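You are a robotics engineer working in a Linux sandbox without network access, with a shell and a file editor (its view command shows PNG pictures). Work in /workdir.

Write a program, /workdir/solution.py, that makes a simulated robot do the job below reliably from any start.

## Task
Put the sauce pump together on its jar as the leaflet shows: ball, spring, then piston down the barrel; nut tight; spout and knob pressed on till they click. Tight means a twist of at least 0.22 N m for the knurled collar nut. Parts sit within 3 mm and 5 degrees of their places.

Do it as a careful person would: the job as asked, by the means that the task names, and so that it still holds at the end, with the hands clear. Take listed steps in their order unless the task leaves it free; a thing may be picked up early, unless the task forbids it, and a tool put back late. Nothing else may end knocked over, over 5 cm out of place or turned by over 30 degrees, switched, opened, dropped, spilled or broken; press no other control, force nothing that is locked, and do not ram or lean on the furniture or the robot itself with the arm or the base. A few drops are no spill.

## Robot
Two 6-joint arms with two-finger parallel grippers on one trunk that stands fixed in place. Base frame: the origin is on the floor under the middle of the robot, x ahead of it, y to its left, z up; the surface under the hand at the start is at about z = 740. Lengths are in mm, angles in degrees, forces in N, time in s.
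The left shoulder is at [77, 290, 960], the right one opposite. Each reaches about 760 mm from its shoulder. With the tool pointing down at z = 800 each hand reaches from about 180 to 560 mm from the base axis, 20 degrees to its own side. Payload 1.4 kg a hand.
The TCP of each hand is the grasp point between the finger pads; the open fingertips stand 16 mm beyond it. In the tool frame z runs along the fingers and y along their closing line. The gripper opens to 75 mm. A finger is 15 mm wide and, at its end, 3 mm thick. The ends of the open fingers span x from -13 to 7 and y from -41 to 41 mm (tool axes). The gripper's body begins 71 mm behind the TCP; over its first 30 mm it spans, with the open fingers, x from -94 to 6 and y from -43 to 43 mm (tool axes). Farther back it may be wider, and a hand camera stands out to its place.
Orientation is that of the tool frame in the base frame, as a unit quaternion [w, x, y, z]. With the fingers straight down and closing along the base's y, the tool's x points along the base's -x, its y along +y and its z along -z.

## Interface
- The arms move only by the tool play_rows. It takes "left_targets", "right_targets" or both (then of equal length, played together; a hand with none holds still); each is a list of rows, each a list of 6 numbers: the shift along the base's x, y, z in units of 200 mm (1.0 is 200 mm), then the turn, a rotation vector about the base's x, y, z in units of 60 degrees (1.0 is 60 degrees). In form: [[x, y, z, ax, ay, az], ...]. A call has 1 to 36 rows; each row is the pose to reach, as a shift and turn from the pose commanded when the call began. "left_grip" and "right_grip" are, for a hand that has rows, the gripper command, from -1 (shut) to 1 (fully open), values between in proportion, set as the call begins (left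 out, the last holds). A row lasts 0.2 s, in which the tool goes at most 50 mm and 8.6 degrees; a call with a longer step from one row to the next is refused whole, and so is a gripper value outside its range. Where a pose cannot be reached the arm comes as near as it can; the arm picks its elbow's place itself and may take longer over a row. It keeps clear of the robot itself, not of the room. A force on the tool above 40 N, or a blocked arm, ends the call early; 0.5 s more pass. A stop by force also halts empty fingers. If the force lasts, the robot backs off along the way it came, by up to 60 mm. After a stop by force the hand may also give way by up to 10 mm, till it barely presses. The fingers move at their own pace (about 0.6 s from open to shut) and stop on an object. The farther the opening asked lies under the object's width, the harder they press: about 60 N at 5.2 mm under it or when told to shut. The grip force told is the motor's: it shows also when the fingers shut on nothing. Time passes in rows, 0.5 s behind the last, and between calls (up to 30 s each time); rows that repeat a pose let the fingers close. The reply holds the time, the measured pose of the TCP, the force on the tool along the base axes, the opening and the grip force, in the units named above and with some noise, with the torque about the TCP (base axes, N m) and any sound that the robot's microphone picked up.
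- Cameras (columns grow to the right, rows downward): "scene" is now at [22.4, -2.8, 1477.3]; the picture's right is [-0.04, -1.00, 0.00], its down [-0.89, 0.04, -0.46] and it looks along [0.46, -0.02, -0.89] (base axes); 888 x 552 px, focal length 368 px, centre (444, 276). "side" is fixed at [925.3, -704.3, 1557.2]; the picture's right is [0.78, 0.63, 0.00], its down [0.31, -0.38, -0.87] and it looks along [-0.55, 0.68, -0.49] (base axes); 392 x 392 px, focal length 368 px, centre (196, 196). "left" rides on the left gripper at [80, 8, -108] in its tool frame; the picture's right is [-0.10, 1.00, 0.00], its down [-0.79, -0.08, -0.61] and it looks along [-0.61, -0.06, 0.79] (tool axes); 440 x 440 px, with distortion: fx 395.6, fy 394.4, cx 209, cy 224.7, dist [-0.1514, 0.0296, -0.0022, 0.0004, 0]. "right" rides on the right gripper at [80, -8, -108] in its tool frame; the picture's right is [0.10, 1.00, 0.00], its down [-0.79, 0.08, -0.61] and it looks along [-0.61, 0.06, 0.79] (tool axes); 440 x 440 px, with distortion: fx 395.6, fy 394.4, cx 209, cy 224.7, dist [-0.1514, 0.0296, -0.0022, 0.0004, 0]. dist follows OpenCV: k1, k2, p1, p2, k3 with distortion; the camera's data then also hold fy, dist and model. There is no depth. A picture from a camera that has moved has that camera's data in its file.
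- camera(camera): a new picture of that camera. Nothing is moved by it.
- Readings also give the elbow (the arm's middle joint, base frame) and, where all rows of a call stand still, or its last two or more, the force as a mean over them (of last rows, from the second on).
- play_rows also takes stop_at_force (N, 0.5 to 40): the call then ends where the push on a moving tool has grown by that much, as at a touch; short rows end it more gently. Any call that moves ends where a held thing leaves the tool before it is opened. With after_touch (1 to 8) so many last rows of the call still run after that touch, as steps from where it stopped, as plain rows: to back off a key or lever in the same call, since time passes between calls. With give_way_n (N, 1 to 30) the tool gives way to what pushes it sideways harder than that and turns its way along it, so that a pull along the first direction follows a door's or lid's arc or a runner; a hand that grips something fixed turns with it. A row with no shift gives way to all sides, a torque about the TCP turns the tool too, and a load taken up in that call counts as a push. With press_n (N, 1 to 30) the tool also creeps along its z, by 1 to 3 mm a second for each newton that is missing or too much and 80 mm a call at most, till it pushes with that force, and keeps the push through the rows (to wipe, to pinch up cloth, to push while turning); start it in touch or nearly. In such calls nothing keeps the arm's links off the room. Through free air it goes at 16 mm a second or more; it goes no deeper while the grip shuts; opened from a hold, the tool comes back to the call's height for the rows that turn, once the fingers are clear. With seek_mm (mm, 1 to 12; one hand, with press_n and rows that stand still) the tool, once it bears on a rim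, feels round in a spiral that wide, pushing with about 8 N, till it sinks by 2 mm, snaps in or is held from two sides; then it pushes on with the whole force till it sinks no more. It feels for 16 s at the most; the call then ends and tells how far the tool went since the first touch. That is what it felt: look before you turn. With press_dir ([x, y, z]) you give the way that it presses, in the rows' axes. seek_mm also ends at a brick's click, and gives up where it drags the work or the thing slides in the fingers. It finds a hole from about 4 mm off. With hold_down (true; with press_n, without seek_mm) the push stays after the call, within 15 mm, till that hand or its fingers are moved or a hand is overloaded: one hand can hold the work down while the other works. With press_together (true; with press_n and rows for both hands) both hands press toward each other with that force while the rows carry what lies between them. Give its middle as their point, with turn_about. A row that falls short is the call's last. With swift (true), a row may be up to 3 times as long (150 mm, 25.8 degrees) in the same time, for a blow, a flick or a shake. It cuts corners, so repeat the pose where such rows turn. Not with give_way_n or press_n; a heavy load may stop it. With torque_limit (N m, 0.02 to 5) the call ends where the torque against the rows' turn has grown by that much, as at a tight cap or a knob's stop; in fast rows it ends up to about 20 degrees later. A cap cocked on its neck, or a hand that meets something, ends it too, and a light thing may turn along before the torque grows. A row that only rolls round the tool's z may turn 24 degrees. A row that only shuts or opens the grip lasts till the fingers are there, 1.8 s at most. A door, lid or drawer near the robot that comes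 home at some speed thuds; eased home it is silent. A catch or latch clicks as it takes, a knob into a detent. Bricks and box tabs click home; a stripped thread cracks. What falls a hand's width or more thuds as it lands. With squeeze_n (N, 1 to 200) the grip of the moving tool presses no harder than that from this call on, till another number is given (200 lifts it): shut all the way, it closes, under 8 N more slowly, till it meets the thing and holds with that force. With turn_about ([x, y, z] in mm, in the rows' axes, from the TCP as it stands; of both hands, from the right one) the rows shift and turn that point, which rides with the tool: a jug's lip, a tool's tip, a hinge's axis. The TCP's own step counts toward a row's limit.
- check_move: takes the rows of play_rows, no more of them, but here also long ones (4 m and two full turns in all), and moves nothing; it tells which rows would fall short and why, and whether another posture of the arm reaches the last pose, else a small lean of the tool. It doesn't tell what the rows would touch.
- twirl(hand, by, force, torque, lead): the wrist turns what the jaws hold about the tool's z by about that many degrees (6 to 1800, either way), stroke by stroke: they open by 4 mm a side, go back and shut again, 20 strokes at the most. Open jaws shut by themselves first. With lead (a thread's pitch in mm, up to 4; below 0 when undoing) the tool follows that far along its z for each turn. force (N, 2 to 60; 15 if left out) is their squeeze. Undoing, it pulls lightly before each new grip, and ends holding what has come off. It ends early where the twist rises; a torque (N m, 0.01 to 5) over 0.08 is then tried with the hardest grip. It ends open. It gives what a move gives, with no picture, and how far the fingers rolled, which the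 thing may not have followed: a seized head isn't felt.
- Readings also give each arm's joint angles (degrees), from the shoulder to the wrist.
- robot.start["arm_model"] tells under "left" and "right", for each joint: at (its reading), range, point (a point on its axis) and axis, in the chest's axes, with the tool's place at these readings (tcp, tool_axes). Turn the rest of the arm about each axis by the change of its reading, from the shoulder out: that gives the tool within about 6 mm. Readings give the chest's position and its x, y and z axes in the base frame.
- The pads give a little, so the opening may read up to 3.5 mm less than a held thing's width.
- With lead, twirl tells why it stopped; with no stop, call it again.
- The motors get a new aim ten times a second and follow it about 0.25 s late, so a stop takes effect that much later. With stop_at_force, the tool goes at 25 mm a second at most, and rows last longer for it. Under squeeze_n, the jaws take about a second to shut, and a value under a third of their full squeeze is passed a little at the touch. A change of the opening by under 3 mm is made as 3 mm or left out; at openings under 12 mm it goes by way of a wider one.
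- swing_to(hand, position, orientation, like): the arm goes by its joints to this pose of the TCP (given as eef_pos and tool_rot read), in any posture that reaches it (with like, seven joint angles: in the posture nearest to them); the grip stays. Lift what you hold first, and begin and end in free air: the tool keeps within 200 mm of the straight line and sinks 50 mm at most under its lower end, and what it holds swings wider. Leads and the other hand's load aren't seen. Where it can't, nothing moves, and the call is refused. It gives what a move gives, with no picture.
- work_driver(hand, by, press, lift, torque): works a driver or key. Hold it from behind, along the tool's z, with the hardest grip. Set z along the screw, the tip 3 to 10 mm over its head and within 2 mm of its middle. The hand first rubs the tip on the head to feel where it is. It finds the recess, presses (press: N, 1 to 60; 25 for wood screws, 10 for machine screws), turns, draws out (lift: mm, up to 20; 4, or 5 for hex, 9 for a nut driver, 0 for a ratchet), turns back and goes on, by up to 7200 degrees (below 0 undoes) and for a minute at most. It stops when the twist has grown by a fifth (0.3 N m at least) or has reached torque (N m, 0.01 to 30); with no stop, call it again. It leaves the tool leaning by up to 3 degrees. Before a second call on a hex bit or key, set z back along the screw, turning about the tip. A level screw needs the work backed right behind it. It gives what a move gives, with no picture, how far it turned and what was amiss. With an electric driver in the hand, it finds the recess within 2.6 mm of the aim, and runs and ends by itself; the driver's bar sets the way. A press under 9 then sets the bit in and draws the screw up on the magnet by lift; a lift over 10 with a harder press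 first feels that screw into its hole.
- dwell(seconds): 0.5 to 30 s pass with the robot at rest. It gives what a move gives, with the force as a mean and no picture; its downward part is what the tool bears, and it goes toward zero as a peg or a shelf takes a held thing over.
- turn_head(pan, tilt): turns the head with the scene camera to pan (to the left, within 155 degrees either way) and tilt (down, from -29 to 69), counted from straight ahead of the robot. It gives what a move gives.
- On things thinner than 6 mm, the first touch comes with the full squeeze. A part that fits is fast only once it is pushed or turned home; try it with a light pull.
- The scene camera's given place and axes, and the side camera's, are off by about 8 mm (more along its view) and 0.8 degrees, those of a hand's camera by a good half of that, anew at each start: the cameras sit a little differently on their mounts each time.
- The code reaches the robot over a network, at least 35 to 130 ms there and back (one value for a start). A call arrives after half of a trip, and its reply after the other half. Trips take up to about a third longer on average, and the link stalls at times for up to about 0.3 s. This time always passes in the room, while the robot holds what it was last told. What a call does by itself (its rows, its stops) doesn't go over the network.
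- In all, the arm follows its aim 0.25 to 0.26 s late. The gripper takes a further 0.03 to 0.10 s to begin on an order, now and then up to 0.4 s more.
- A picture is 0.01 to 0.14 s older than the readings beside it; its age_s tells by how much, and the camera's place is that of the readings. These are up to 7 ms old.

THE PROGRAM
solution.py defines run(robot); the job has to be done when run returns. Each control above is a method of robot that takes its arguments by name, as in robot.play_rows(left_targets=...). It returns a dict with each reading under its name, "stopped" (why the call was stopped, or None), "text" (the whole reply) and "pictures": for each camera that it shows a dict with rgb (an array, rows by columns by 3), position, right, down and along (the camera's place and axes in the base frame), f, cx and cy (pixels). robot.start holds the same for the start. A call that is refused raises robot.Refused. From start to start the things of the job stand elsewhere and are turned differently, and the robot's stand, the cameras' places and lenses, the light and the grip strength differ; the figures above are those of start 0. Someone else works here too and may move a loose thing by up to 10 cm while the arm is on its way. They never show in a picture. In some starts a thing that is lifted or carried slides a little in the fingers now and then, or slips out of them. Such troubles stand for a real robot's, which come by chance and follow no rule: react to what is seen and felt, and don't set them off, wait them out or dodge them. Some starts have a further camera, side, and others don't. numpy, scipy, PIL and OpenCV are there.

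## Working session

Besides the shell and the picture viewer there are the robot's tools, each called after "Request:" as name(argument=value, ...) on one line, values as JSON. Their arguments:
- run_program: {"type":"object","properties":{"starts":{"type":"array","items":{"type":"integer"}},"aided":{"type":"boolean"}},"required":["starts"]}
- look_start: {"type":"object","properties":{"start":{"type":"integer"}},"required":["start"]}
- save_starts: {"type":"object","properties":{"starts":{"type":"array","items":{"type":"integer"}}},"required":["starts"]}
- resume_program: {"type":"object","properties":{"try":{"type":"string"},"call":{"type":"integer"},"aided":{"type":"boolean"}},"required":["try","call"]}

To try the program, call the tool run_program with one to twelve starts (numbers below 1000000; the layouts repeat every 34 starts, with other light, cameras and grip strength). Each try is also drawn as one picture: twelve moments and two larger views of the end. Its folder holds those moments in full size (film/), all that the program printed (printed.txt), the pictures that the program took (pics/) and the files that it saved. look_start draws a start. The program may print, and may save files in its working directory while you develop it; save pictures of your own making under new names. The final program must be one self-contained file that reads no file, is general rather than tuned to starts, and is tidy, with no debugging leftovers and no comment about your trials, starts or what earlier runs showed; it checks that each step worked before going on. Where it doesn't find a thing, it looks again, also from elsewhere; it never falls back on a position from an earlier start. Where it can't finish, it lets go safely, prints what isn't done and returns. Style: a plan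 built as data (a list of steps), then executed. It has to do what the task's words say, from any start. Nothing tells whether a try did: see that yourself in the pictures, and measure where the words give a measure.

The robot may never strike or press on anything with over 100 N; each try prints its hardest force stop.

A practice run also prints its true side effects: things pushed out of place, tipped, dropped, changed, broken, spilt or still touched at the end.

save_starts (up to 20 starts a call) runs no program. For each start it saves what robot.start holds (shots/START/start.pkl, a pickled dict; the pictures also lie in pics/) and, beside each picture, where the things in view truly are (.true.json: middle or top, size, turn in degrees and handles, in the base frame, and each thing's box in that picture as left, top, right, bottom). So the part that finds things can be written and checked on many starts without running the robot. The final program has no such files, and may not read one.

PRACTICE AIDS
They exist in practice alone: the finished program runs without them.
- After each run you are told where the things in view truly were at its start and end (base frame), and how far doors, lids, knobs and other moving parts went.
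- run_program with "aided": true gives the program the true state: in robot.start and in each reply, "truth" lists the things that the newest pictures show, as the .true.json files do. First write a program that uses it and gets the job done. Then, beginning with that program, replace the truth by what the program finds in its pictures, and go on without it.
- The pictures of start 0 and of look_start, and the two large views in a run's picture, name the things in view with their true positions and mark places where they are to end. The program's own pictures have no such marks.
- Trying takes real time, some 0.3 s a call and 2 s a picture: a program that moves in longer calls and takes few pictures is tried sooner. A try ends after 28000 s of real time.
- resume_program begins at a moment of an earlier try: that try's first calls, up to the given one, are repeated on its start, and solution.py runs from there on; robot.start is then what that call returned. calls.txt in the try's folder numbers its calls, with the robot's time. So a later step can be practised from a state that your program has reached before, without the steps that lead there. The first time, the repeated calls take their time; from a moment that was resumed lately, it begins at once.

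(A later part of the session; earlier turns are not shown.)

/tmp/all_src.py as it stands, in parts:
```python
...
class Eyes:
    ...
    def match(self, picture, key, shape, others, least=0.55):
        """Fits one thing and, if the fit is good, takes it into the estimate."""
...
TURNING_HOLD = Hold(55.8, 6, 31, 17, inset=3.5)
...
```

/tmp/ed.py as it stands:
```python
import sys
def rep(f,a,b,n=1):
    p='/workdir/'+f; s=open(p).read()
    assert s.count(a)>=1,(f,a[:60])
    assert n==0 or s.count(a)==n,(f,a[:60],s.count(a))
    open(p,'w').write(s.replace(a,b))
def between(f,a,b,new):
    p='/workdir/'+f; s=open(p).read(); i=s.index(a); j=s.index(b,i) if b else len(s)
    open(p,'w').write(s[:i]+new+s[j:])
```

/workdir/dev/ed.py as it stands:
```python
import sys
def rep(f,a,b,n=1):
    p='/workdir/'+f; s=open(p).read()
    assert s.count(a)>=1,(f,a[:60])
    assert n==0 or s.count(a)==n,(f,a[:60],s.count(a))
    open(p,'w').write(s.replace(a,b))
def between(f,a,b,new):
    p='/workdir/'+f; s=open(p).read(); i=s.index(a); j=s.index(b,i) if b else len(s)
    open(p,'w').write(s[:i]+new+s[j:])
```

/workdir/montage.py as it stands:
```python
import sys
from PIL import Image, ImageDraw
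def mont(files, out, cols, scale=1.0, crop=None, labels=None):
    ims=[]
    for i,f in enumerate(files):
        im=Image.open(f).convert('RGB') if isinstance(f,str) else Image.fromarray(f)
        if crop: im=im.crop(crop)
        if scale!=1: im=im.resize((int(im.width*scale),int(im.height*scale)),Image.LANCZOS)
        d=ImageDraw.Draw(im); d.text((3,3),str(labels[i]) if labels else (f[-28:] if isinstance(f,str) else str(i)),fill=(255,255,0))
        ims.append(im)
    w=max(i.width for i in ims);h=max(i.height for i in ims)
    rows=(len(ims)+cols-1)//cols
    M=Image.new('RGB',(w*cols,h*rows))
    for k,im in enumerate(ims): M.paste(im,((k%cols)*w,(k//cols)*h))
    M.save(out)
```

Request:
run_program(starts=[5,9,11,13,16,18,22,26,30,32,33,23], aided=true)

```text
start 5: the program ran to its end; ended at 306 s after 163 calls; force stops 0; side effects: none; picture: runs/024_start5/film.png
truly, at the start (base frame, mm): sauce pump jar middle [389.0, -39.0, 810.0], turned 166.0 degrees; pump lid middle [374.0, 419.0, 766.0], turned 102.0 degrees; pump barrel middle [481.0, 312.0, 805.0], turned -101.0 degrees; steel valve ball middle [266.0, 215.0, 772.0], turned -91.0 degrees; pump spring middle [480.0, 210.0, 782.0], turned 176.0 degrees; pump piston middle [531.0, 171.0, 776.0], turned 16.0 degrees; yellow guide bush middle [181.0, 36.0, 756.0], turned 1.0 degrees; knurled collar nut middle [198.0, -275.0, 765.0], turned 180.0 degrees; pump spout middle [391.0, -271.0, 779.0], turned -71.0 degrees; brown pump knob middle [280.0, -342.0, 760.0], turned -147.0 degrees; green pump board middle [344.0, 54.0, 759.0], turned -91.0 degrees
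truly, at the end (base frame, mm): sauce pump jar middle [389.0, -39.0, 810.0], turned 166.0 degrees; pump lid middle [374.0, 419.0, 766.0], turned 102.0 degrees; pump barrel middle [481.0, 312.0, 805.0], turned -101.0 degrees; steel valve ball middle [266.0, 215.0, 772.0], turned -91.0 degrees; pump spring middle [480.0, 210.0, 782.0], turned 176.0 degrees; pump piston middle [531.0, 171.0, 776.0], turned 16.0 degrees; yellow guide bush middle [181.0, 36.0, 756.0], turned 1.0 degrees; knurled collar nut middle [198.0, -275.0, 765.0], turned 180.0 degrees; pump spout middle [391.0, -271.0, 779.0], turned -71.0 degrees; brown pump knob middle [280.0, -342.0, 760.0], turned -147.0 degrees; sauce pump leaflet middle [646.0, 334.0, 873.0], turned -95.0 degrees; green pump board middle [344.0, 54.0, 759.0], turned -91.0 degrees
The pump is together.

start 9: the program ran to its end; ended at 92 s after 49 calls; force stops 0; side effects: none; picture: runs/024_start9/film.png
truly, at the start (base frame, mm): sauce pump jar middle [385.0, 69.0, 810.0], turned 15.0 degrees; pump lid middle [538.0, 381.0, 766.0], turned -155.0 degrees; pump barrel middle [323.0, 206.0, 805.0], turned 97.0 degrees; steel valve ball middle [376.0, 251.0, 772.0], turned -91.0 degrees; pump spring middle [274.0, 306.0, 751.0], turned -95.0 degrees; pump piston middle [596.0, 49.0, 793.0], turned -106.0 degrees; yellow guide bush middle [382.0, -97.0, 762.0], turned 80.0 degrees; knurled collar nut middle [346.0, -181.0, 765.0], turned -162.0 degrees; pump spout middle [500.0, -235.0, 779.0], turned -71.0 degrees; brown pump knob middle [383.0, -336.0, 758.0], turned -25.0 degrees; green pump board middle [454.0, 90.0, 759.0], turned -91.0 degrees
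truly, at the end (base frame, mm): sauce pump jar middle [385.0, 69.0, 810.0], turned 15.0 degrees; pump lid middle [538.0, 381.0, 766.0], turned -155.0 degrees; pump barrel middle [323.0, 206.0, 805.0], turned 97.0 degrees; pump spring middle [274.0, 306.0, 751.0], turned -95.0 degrees; pump piston middle [596.0, 49.0, 793.0], turned -106.0 degrees; yellow guide bush middle [382.0, -97.0, 762.0], turned 80.0 degrees; knurled collar nut middle [346.0, -181.0, 765.0], turned -162.0 degrees; pump spout middle [500.0, -235.0, 779.0], turned -71.0 degrees; brown pump knob middle [383.0, -336.0, 758.0], turned -25.0 degrees; sauce pump leaflet middle [784.0, 292.0, 873.0], turned -81.0 degrees; green pump board middle [454.0, 90.0, 759.0], turned -91.0 degrees
The pump is together.

start 11: the program ran to its end; ended at 101 s after 51 calls; force stops 0; side effects: none; picture: runs/024_start11/film.png
truly, at the start (base frame, mm): sauce pump jar middle [356.0, 7.0, 810.0], turned -31.0 degrees; pump lid middle [516.0, 405.0, 766.0], turned -99.0 degrees; pump barrel middle [666.0, 113.0, 758.0], turned 105.0 degrees; steel valve ball middle [370.0, 161.0, 772.0], turned -87.0 degrees; pump spring middle [541.0, 267.0, 782.0], turned 2.0 degrees; pump piston middle [586.0, -82.0, 793.0], turned 133.0 degrees; yellow guide bush middle [485.0, -151.0, 762.0], turned -49.0 degrees; knurled collar nut middle [398.0, -243.0, 765.0], turned -87.0 degrees; pump spout middle [528.0, -315.0, 779.0], turned -67.0 degrees; brown pump knob middle [407.0, -424.0, 758.0], turned -175.0 degrees; green pump board middle [459.0, 6.0, 759.0], turned -87.0 degrees
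truly, at the end (base frame, mm): sauce pump jar middle [356.0, 7.0, 810.0], turned -31.0 degrees; pump lid middle [516.0, 405.0, 766.0], turned -99.0 degrees; pump barrel middle [666.0, 113.0, 758.0], turned 105.0 degrees; steel valve ball middle [370.0, 161.0, 772.0], turned -87.0 degrees; pump spring middle [541.0, 267.0, 782.0], turned 2.0 degrees; pump piston middle [586.0, -82.0, 793.0], turned 133.0 degrees; yellow guide bush middle [485.0, -151.0, 762.0], turned -49.0 degrees; knurled collar nut middle [398.0, -243.0, 765.0], turned -87.0 degrees; pump spout middle [528.0, -315.0, 779.0], turned -67.0 degrees; brown pump knob middle [407.0, -424.0, 758.0], turned -175.0 degrees; sauce pump leaflet middle [795.0, 312.0, 873.0], turned -81.0 degrees
The pump is together.

start 13: the program ran to its end; ended at 117 s after 63 calls; force stops 0; side effects: none; picture: runs/024_start13/film.png
truly, at the start (base frame, mm): sauce pump jar middle [357.0, 45.0, 810.0], turned -112.0 degrees; pump lid middle [421.0, 435.0, 766.0], turned -174.0 degrees; pump barrel middle [536.0, 13.0, 805.0], turned 152.0 degrees; steel valve ball middle [335.0, 254.0, 772.0], turned -93.0 degrees; pump spring middle [540.0, 204.0, 782.0], turned 107.0 degrees; pump piston middle [205.0, 146.0, 748.0], turned 94.0 degrees; yellow guide bush middle [377.0, -82.0, 762.0], turned 14.0 degrees; knurled collar nut middle [264.0, -337.0, 762.0], turned -160.0 degrees; pump spout middle [441.0, -237.0, 779.0], turned -73.0 degrees; brown pump knob middle [246.0, -168.0, 760.0], turned -36.0 degrees; green pump board middle [407.0, 90.0, 759.0], turned -93.0 degrees
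truly, at the end (base frame, mm): sauce pump jar middle [357.0, 45.0, 810.0], turned -112.0 degrees; pump lid middle [421.0, 435.0, 766.0], turned -174.0 degrees; pump barrel middle [536.0, 13.0, 805.0], turned 152.0 degrees; steel valve ball middle [335.0, 254.0, 772.0], turned -93.0 degrees; pump spring middle [540.0, 204.0, 782.0], turned 107.0 degrees; pump piston middle [205.0, 146.0, 748.0], turned 94.0 degrees; yellow guide bush middle [377.0, -82.0, 762.0], turned 14.0 degrees; knurled collar nut middle [264.0, -337.0, 762.0], turned -160.0 degrees; pump spout middle [441.0, -237.0, 779.0], turned -73.0 degrees; brown pump knob middle [246.0, -168.0, 760.0], turned -36.0 degrees; green pump board middle [407.0, 90.0, 759.0], turned -93.0 degrees; sauce pump leaflet middle [778.0, 332.0, 873.0], turned -107.0 degrees
The pump is together.

start 16: the program ran to its end; ended at 124 s after 64 calls; force stops 0; side effects: none; picture: runs/024_start16/film.png
truly, at the start (base frame, mm): sauce pump jar middle [450.0, 18.0, 810.0], turned 169.0 degrees; pump lid middle [427.0, 454.0, 766.0], turned -126.0 degrees; pump barrel middle [379.0, 257.0, 805.0], turned -109.0 degrees; steel valve ball middle [312.0, 270.0, 772.0], turned -90.0 degrees; pump spring middle [513.0, 292.0, 782.0], turned 153.0 degrees; pump piston middle [601.0, -14.0, 749.0], turned 82.0 degrees; yellow guide bush middle [257.0, 223.0, 762.0], turned 18.0 degrees; knurled collar nut middle [274.0, -235.0, 765.0], turned 31.0 degrees; pump spout middle [440.0, -215.0, 779.0], turned -70.0 degrees; brown pump knob middle [305.0, -320.0, 756.0], turned 13.0 degrees; green pump board middle [391.0, 110.0, 759.0], turned -90.0 degrees
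truly, at the end (base frame, mm): sauce pump jar middle [450.0, 18.0, 810.0], turned 169.0 degrees; pump lid middle [427.0, 454.0, 766.0], turned -126.0 degrees; pump barrel middle [379.0, 257.0, 805.0], turned -109.0 degrees; steel valve ball middle [312.0, 270.0, 772.0], turned -90.0 degrees; pump spring middle [513.0, 292.0, 782.0], turned 153.0 degrees; pump piston middle [601.0, -14.0, 749.0], turned 82.0 degrees; yellow guide bush middle [257.0, 223.0, 762.0], turned 18.0 degrees; knurled collar nut middle [274.0, -235.0, 765.0], turned 31.0 degrees; pump spout middle [440.0, -215.0, 779.0], turned -70.0 degrees; brown pump knob middle [305.0, -320.0, 756.0], turned 13.0 degrees; green pump board middle [391.0, 110.0, 759.0], turned -90.0 degrees
The pump is together.

start 18: the program ran to its end; ended at 120 s after 62 calls; force stops 0; side effects: none; picture: runs/024_start18/film.png
truly, at the start (base frame, mm): sauce pump jar middle [403.0, -87.0, 810.0], turned -120.0 degrees; pump lid middle [478.0, 227.0, 766.0], turned -87.0 degrees; pump barrel middle [587.0, 295.0, 805.0], turned -118.0 degrees; steel valve ball middle [405.0, 71.0, 772.0], turned -87.0 degrees; pump spring middle [681.0, 78.0, 751.0], turned -86.0 degrees; pump piston middle [712.0, -271.0, 749.0], turned 76.0 degrees; yellow guide bush middle [473.0, -263.0, 762.0], turned 151.0 degrees; knurled collar nut middle [370.0, -370.0, 765.0], turned -66.0 degrees; pump spout middle [559.0, -406.0, 779.0], turned -67.0 degrees; brown pump knob middle [535.0, -328.0, 760.0], turned 49.0 degrees
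truly, at the end (base frame, mm): sauce pump jar middle [403.0, -87.0, 810.0], turned -120.0 degrees; pump lid middle [478.0, 227.0, 766.0], turned -87.0 degrees; pump barrel middle [587.0, 295.0, 805.0], turned -118.0 degrees; steel valve ball middle [405.0, 71.0, 772.0], turned -87.0 degrees; pump spring middle [681.0, 78.0, 751.0], turned -86.0 degrees; pump piston middle [712.0, -271.0, 749.0], turned 76.0 degrees; yellow guide bush middle [473.0, -263.0, 762.0], turned 151.0 degrees; knurled collar nut middle [370.0, -370.0, 765.0], turned -66.0 degrees; pump spout middle [559.0, -406.0, 779.0], turned -67.0 degrees; brown pump knob middle [535.0, -328.0, 760.0], turned 49.0 degrees; sauce pump leaflet middle [873.0, 161.0, 873.0], turned -102.0 degrees; green pump board middle [493.0, -85.0, 759.0], turned -87.0 degrees
The pump is together.

start 22: the program ran to its end; ended at 87 s after 42 calls; force stops 0; side effects: none; picture: runs/024_start22/film.png
truly, at the start (base frame, mm): sauce pump jar middle [473.0, 42.0, 810.0], turned 16.0 degrees; pump lid middle [552.0, 354.0, 766.0], turned 149.0 degrees; pump barrel middle [670.0, -193.0, 758.0], turned 83.0 degrees; steel valve ball middle [380.0, 156.0, 772.0], turned -92.0 degrees; pump spring middle [432.0, 152.0, 782.0], turned -165.0 degrees; pump piston middle [599.0, 123.0, 793.0], turned 5.0 degrees; yellow guide bush middle [297.0, 120.0, 757.0], turned 105.0 degrees; knurled collar nut middle [386.0, -258.0, 765.0], turned -12.0 degrees; pump spout middle [495.0, -332.0, 779.0], turned -72.0 degrees; brown pump knob middle [306.0, -350.0, 760.0], turned -165.0 degrees; green pump board middle [455.0, -6.0, 759.0], turned -92.0 degrees
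truly, at the end (base frame, mm): sauce pump jar middle [473.0, 42.0, 810.0], turned 16.0 degrees; pump lid middle [552.0, 354.0, 766.0], turned 149.0 degrees; pump barrel middle [670.0, -193.0, 758.0], turned 83.0 degrees; steel valve ball middle [380.0, 156.0, 772.0], turned -92.0 degrees; pump spring middle [432.0, 152.0, 782.0], turned -165.0 degrees; pump piston middle [599.0, 123.0, 793.0], turned 5.0 degrees; yellow guide bush middle [297.0, 120.0, 757.0], turned 105.0 degrees; knurled collar nut middle [386.0, -258.0, 765.0], turned -12.0 degrees; pump spout middle [495.0, -332.0, 779.0], turned -72.0 degrees; brown pump knob middle [306.0, -350.0, 760.0], turned -165.0 degrees; sauce pump leaflet middle [765.0, 215.0, 873.0], turned -89.0 degrees; green pump board middle [455.0, -6.0, 759.0], turned -92.0 degrees
The pump is together.

start 26: the program ran to its end; ended at 90 s after 47 calls; force stops 0; side effects: none; picture: runs/024_start26/film.png
truly, at the start (base frame, mm): sauce pump jar middle [305.0, 153.0, 810.0], turned 4.0 degrees; pump lid middle [480.0, 408.0, 766.0], turned -177.0 degrees; pump barrel middle [616.0, 29.0, 759.0], turned 103.0 degrees; steel valve ball middle [318.0, 281.0, 772.0], turned -91.0 degrees; pump spring middle [437.0, 515.0, 782.0], turned 120.0 degrees; pump piston middle [259.0, -28.0, 793.0], turned 36.0 degrees; yellow guide bush middle [536.0, -92.0, 762.0], turned 10.0 degrees; knurled collar nut middle [265.0, -160.0, 765.0], turned 62.0 degrees; pump spout middle [444.0, -204.0, 779.0], turned -71.0 degrees; brown pump knob middle [296.0, -244.0, 760.0], turned -164.0 degrees; green pump board middle [396.0, 121.0, 759.0], turned -91.0 degrees
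truly, at the end (base frame, mm): sauce pump jar middle [305.0, 153.0, 810.0], turned 4.0 degrees; pump lid middle [480.0, 408.0, 766.0], turned -177.0 degrees; pump barrel middle [616.0, 29.0, 759.0], turned 103.0 degrees; steel valve ball middle [318.0, 281.0, 772.0], turned -91.0 degrees; pump spring middle [437.0, 515.0, 782.0], turned 120.0 degrees; pump piston middle [259.0, -28.0, 793.0], turned 36.0 degrees; yellow guide bush middle [536.0, -92.0, 762.0], turned 10.0 degrees; knurled collar nut middle [265.0, -160.0, 765.0], turned 62.0 degrees; pump spout middle [444.0, -204.0, 779.0], turned -71.0 degrees; brown pump knob middle [296.0, -244.0, 760.0], turned -164.0 degrees; sauce pump leaflet middle [759.0, 406.0, 873.0], turned -108.0 degrees; green pump board middle [396.0, 121.0, 759.0], turned -91.0 degrees
The pump is together.

start 30: the program ran to its end; ended at 91 s after 48 calls; force stops 0; side effects: none; picture: runs/024_start30/film.png
truly, at the start (base frame, mm): sauce pump jar middle [450.0, 83.0, 810.0], turned 159.0 degrees; pump lid middle [514.0, 395.0, 766.0], turned -6.0 degrees; pump barrel middle [529.0, 247.0, 805.0], turned -127.0 degrees; steel valve ball middle [415.0, 210.0, 772.0], turned -90.0 degrees; pump spring middle [346.0, -1.0, 782.0], turned 175.0 degrees; pump piston middle [712.0, -81.0, 749.0], turned -97.0 degrees; yellow guide bush middle [533.0, -46.0, 762.0], turned -19.0 degrees; knurled collar nut middle [433.0, -367.0, 765.0], turned -174.0 degrees; pump spout middle [546.0, -274.0, 779.0], turned -70.0 degrees; brown pump knob middle [363.0, -233.0, 760.0], turned -116.0 degrees; green pump board middle [495.0, 50.0, 759.0], turned -90.0 degrees
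truly, at the end (base frame, mm): sauce pump jar middle [450.0, 83.0, 810.0], turned 159.0 degrees; pump lid middle [514.0, 395.0, 766.0], turned -6.0 degrees; pump barrel middle [529.0, 247.0, 805.0], turned -127.0 degrees; steel valve ball middle [415.0, 210.0, 772.0], turned -90.0 degrees; pump spring middle [346.0, -1.0, 782.0], turned 175.0 degrees; pump piston middle [712.0, -81.0, 749.0], turned -97.0 degrees; yellow guide bush middle [533.0, -46.0, 762.0], turned -19.0 degrees; knurled collar nut middle [433.0, -367.0, 765.0], turned -174.0 degrees; pump spout middle [546.0, -274.0, 779.0], turned -70.0 degrees; brown pump knob middle [363.0, -233.0, 760.0], turned -116.0 degrees; sauce pump leaflet middle [794.0, 244.0, 873.0], turned -80.0 degrees; green pump board middle [495.0, 50.0, 759.0], turned -90.0 degrees
The pump is together.

start 32: the program ran to its end; ended at 297 s after 111 calls; force stops 0; side effects: none; picture: runs/024_start32/film.png
truly, at the start (base frame, mm): sauce pump jar middle [476.0, 50.0, 810.0], turned -177.0 degrees; pump lid middle [449.0, 468.0, 766.0], turned 124.0 degrees; pump barrel middle [505.0, 296.0, 805.0], turned 147.0 degrees; steel valve ball middle [315.0, 260.0, 772.0], turned -90.0 degrees; pump spring middle [366.0, 352.0, 782.0], turned -69.0 degrees; pump piston middle [611.0, 184.0, 749.0], turned -93.0 degrees; yellow guide bush middle [231.0, 200.0, 756.0], turned 159.0 degrees; knurled collar nut middle [372.0, -141.0, 765.0], turned 160.0 degrees; pump spout middle [446.0, -224.0, 779.0], turned -70.0 degrees; brown pump knob middle [265.0, -331.0, 756.0], turned 123.0 degrees; green pump board middle [395.0, 100.0, 759.0], turned -90.0 degrees; sauce pump leaflet middle [670.0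, 422.0, 873.0], turned -91.0 degrees
truly, at the end (base frame, mm): sauce pump jar middle [476.0, 50.0, 810.0], turned -177.0 degrees; pump lid middle [449.0, 468.0, 766.0], turned 124.0 degrees; pump barrel middle [505.0, 296.0, 805.0], turned 147.0 degrees; steel valve ball middle [315.0, 260.0, 772.0], turned -90.0 degrees; pump spring middle [366.0, 352.0, 782.0], turned -69.0 degrees; pump piston middle [611.0, 184.0, 749.0], turned -93.0 degrees; yellow guide bush middle [231.0, 200.0, 756.0], turned 159.0 degrees; knurled collar nut middle [372.0, -141.0, 765.0], turned 160.0 degrees; pump spout middle [446.0, -224.0, 779.0], turned -70.0 degrees; brown pump knob middle [265.0, -331.0, 756.0], turned 123.0 degrees; green pump board middle [395.0, 100.0, 759.0], turned -90.0 degrees; sauce pump leaflet middle [670.0, 422.0, 873.0], turned -91.0 degrees
The pump is together.

start 33: the program ran to its end; ended at 93 s after 50 calls; force stops 0; side effects: none; picture: runs/024_start33/film.png
truly, at the start (base frame, mm): sauce pump jar middle [352.0, 85.0, 810.0], turned -94.0 degrees; pump lid middle [519.0, 389.0, 766.0], turned -82.0 degrees; pump barrel middle [507.0, -7.0, 805.0], turned -136.0 degrees; steel valve ball middle [353.0, 247.0, 772.0], turned -88.0 degrees; pump spring middle [381.0, 303.0, 782.0], turned 107.0 degrees; pump piston middle [665.0, -36.0, 749.0], turned -111.0 degrees; yellow guide bush middle [297.0, -64.0, 762.0], turned -105.0 degrees; knurled collar nut middle [455.0, -151.0, 765.0], turned -159.0 degrees; pump spout middle [501.0, -233.0, 779.0], turned -68.0 degrees; brown pump knob middle [466.0, -315.0, 760.0], turned 8.0 degrees; green pump board middle [439.0, 90.0, 759.0], turned -88.0 degrees
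truly, at the end (base frame, mm): sauce pump jar middle [352.0, 85.0, 810.0], turned -94.0 degrees; pump lid middle [519.0, 389.0, 766.0], turned -82.0 degrees; pump barrel middle [507.0, -7.0, 805.0], turned -136.0 degrees; steel valve ball middle [353.0, 247.0, 772.0], turned -88.0 degrees; pump spring middle [381.0, 303.0, 782.0], turned 107.0 degrees; pump piston middle [665.0, -36.0, 749.0], turned -111.0 degrees; yellow guide bush middle [297.0, -64.0, 762.0], turned -105.0 degrees; knurled collar nut middle [455.0, -151.0, 765.0], turned -159.0 degrees; pump spout middle [501.0, -233.0, 779.0], turned -68.0 degrees; brown pump knob middle [466.0, -315.0, 760.0], turned 8.0 degrees; sauce pump leaflet middle [768.0, 283.0, 873.0], turned -90.0 degrees; green pump board middle [439.0, 90.0, 759.0], turned -88.0 degrees
The pump is together.

start 23: the program ran to its end; ended at 119 s after 68 calls; force stops 0; side effects: none; picture: runs/024_start23/film.png
truly, at the start (base frame, mm): sauce pump jar middle [338.0, 47.0, 810.0], turned 83.0 degrees; pump lid middle [377.0, 276.0, 766.0], turned 87.0 degrees; pump barrel middle [256.0, 321.0, 805.0], turned -1.0 degrees; steel valve ball middle [270.0, 169.0, 772.0], turned -90.0 degrees; pump spring middle [475.0, 74.0, 782.0], turned 147.0 degrees; pump piston middle [227.0, 11.0, 793.0], turned -53.0 degrees; yellow guide bush middle [514.0, 23.0, 756.0], turned -88.0 degrees; knurled collar nut middle [288.0, -298.0, 765.0], turned -4.0 degrees; pump spout middle [400.0, -316.0, 779.0], turned -70.0 degrees; brown pump knob middle [240.0, -400.0, 760.0], turned -76.0 degrees; green pump board middle [350.0, 9.0, 759.0], turned -90.0 degrees
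truly, at the end (base frame, mm): sauce pump jar middle [338.0, 47.0, 810.0], turned 83.0 degrees; pump lid middle [377.0, 276.0, 766.0], turned 87.0 degrees; pump barrel middle [256.0, 321.0, 805.0], turned -1.0 degrees; steel valve ball middle [270.0, 169.0, 772.0], turned -90.0 degrees; pump spring middle [475.0, 74.0, 782.0], turned 147.0 degrees; pump piston middle [227.0, 11.0, 793.0], turned -53.0 degrees; yellow guide bush middle [514.0, 23.0, 756.0], turned -88.0 degrees; knurled collar nut middle [288.0, -298.0, 765.0], turned -4.0 degrees; pump spout middle [400.0, -316.0, 779.0], turned -70.0 degrees; brown pump knob middle [240.0, -400.0, 760.0], turned -76.0 degrees; green pump board middle [350.0, 9.0, 759.0], turned -90.0 degrees
The pump is together.
```

```bash
cd /workdir
grep -vE ' pic |REPLY' runs/023_start2/log.txt | cut -c1-130 | head -48; stat -c '%w %n' runs/023_start2 runs/024_start5 runs/024_start23
```

```text
[287] #### STEP 8 screw the nut tight t 491.1 real 640
[287] == strokes left lean 42.0 156.0 height 9.17
[297] stroke 9.3 [0. 3.] 55.5 16.5 [-1.  -0.9 -0.9]
[304] stroke 8.09 [0. 6.] 55.5 16.3 [-0.8  0.3 -1.2]
[311] stroke 6.8 [0. 5.] 54.7 15.6 [-1.1  0.3  0.8]
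[318] stroke 5.54 [0. 4.] 54.0 16.5 [-1.8  0.3 -0.4]
[325] stroke 4.11 [0. 5.] 54.7 16.0 [-0.9 -0.2 -0.3]
[332] stroke 2.75 [0. 3.] 55.5 17.2 [-1.5  1.1 -1.5]
[345] stroke 1.53 [ 0.  9.  2.  5.  3.  1.  4.  7. 20.] 55.5 16.8 [-3.1 -0.2 -0.8]
[353] stroke 0.21 [ 0. 35. 37. 43.] 55.5 17.3 [ 0.8 -2.6  0.3]
[356] tight 0.32
[356] TRUTH nut [297.0, 120.0, 898.0] [883.0, 914.0] yaw 89.0 tilt 0 belief [297.2 120.3 898.7] 883.16 127.96 0.08
[356] #### STEP 9 press the spout on, over the label t 652.2 real 978
[357] == spout right 0.65 lean 28.0 w 26 to piston
[366] at grasp spout [ 0.1 -0.2 -0.8  0.1 -0.   0. ]
[367] gap 24.7 58.1
[369] in hand [-1.  -0.1 -0.3 -0.2 -0.7 -0.3] 24.7
[378] in hand [-3.6  0.7 -0.5 -0.9 -3.8  1.5] 24.7
[378] miss [ 2.5  1.8 24.9  2.7  0.2 -1.6]
[385] in hand [-6.1  0.5  4.9 -0.1  0.4  0.2] 24.7
[385] miss [ 2.4  4.  -5.6 -4.4  1.   0.6]
[392] in hand [-7.8  0.9  7.4 -0.2  0.6  0.1] 24.7
[392] miss [ 1.2  2.9 -1.1 -0.2  0.1  0.1]
[399] in hand [-7.9  1.   7.6 -0.4  0.6  0.2] 24.7
[399] miss [-0.6  0.4 -0.1 -0.2  0.2 -0. ]
[400] entry [-1.  -0.6 10.6 -0.7  0.2 -0. ] [-0.9 -1.5  0.2] drop 0.0
[401] down [-2.8 -0.6 10.4  1.5 -0.1  0. ] [0.  1.1 5. ]
[402] wiggle [-2.7 -0.6 10.1  1.7 -0.1  0. ] [1.1 0.9 5.1]
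[403] wiggle [-2.8 -0.6  9.9  1.7 -0.1  0. ] [0.7 0.7 4.6]
[404] wiggle [-2.6 -1.3  9.5  1.6  0.1  0.1] [-0.8 -0.6  5.6]
[407] in hand [-7.7  0.8  7.5 -0.1  0.5 -0.1] 24.7
[407] miss [-0.5 -1.2  8.1 -0.7  0.2  0.1]
[412] in hand [-7.7  0.9  7.4 -0.1  0.6  0.1] 24.7
[412] miss [-1.6  0.8 -0.4 -0.1  0.3 -0.1]
[417] in hand [-7.4  0.7  7.   0.1  0.6  0. ] 24.7
[417] miss [ 0.1 -1.   0.4 -0.3 -0.1 -0.2]
[424] in hand [-7.7  0.9  7.4 -0.2  0.6  0.1] 24.7
[424] miss [ 0.5 -0.  -1.2 -0.2  0.4 -0.1]
[425] entry [-0.5  0.4 10.7 -0.8  0.5 -0.1] [-1.1 -1.2 -0.9] drop 0.0
[426] down [-3.2  0.7 10.6  1.8 -0.  -0.1] [0.9 1.2 4.7]
[427] wiggle [-3.2  1.2 10.3  1.7 -0.1 -0.2] [-0.2 -1.   3.8]
[428] wiggle [-3.3  1.   9.8  1.9 -0.1 -0.1] [-1.3 -0.9  4.2]
[429] wiggle [-2.7  1.6  9.4  1.6 -0.2 -0.2] [-1.4 -2.7  3.7]
[432] in hand [-7.4  0.6  7.   0.1  0.5 -0.1] 24.7
[432] miss [-0.8 -0.5 10.6 -0.4 -0.1  0.1]
[439] in hand [-7.3  0.6  6.9  0.2  0.3 -0.2] 24.7
[439] miss [-0.3 -1.4  0.9  0.  -0.2 -0.3]
[446] in hand [-7.2  0.6  6.8  0.3  0.4 -0.2] 24.7
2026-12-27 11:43:52.889397751 +0000 runs/023_start2
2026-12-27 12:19:03.857302950 +0000 runs/024_start5
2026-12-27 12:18:00.953305775 +0000 runs/024_start23
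```

```bash
cd /workdir && sed -n '/STEP 9/,$p' runs/023_start2/log.txt | grep ' pic ' | sed -n '4,16p' | cut -c1-140; python3 - <<'E'
from montage import mont
import glob,re
L=[l for l in open('runs/023_start2/log.txt') if re.match(r'\[(377|378|384|385)\] pic',l)]
n=sorted({int(l.split()[2]) for l in L})
mont([glob.glob('runs/023_start2/o%03d_*'%k)[0] for k in n],'v/m.png',4,0.55,crop=(100,100,780,780))
E
```

```text
[369] pic 96 right board 0.84/1
[369] pic 96 right spout 0.72/1
[377] pic 97 right board 0.91/0 nut 0.83/1 ring 0.75/3 bush 0.81/2 piston 0.84/1 tee 0.75/1 peg 0.88/1
[377] pic 97 right spout 0.70/19
[378] pic 98 left lid 0.84/12 board 0.90/4 nut 0.85/5 bush 0.71/1 piston 0.82/1 knob 0.84/4
[378] pic 98 left !spout 0.52/30
[378] pic 98 left spout 0.80/6
[384] pic 99 right lid 0.88/2 board 0.91/0 nut 0.72/0 ring 0.69/0 piston 0.85/2 tee 0.77/4 peg 0.87/2
[384] pic 99 right !spout 0.65/24
[384] pic 99 right spout 0.67/4
[385] pic 100 left lid 0.85/1 board 0.90/2 nut 0.83/4 bush 0.73/1 piston 0.86/1 knob 0.84/2
[385] pic 100 left !spout 0.75/48
[391] pic 101 right lid 0.90/1 board 0.91/0 nut 0.79/1 ring 0.77/1 bush 0.74/2 piston 0.81/4 tee 0.64/2 peg 0.87/0
```

View /workdir/v/m.png

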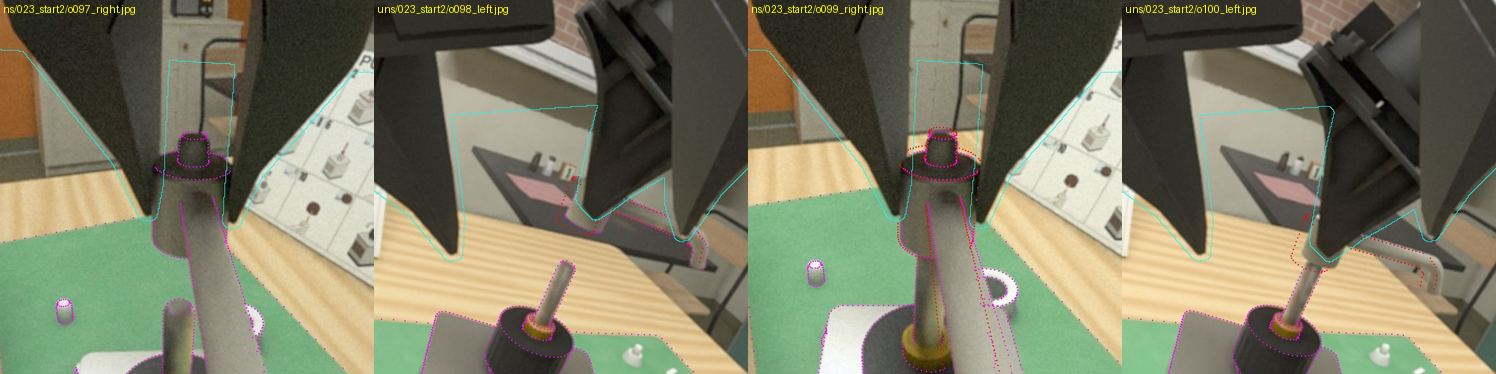

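```bash
cd /workdir && python3 - <<'E'
from montage import mont
import glob
mont([glob.glob('runs/023_start2/o%03d_*'%k)[0] for k in (95,96)],'v/m.png',2,1.0,crop=(250,330,700,880))
E
grep -E 'pic 9[345] ' runs/023_start2/log.txt
```

```text
[357] pic 93 scene board 0.93/5 spout 0.84/1 knob 0.91/0 leaflet 0.94/0
[361] pic 94 right board 0.85/0 spout 0.75/2
[363] pic 95 right board 0.84/0 spout 0.76/4
```

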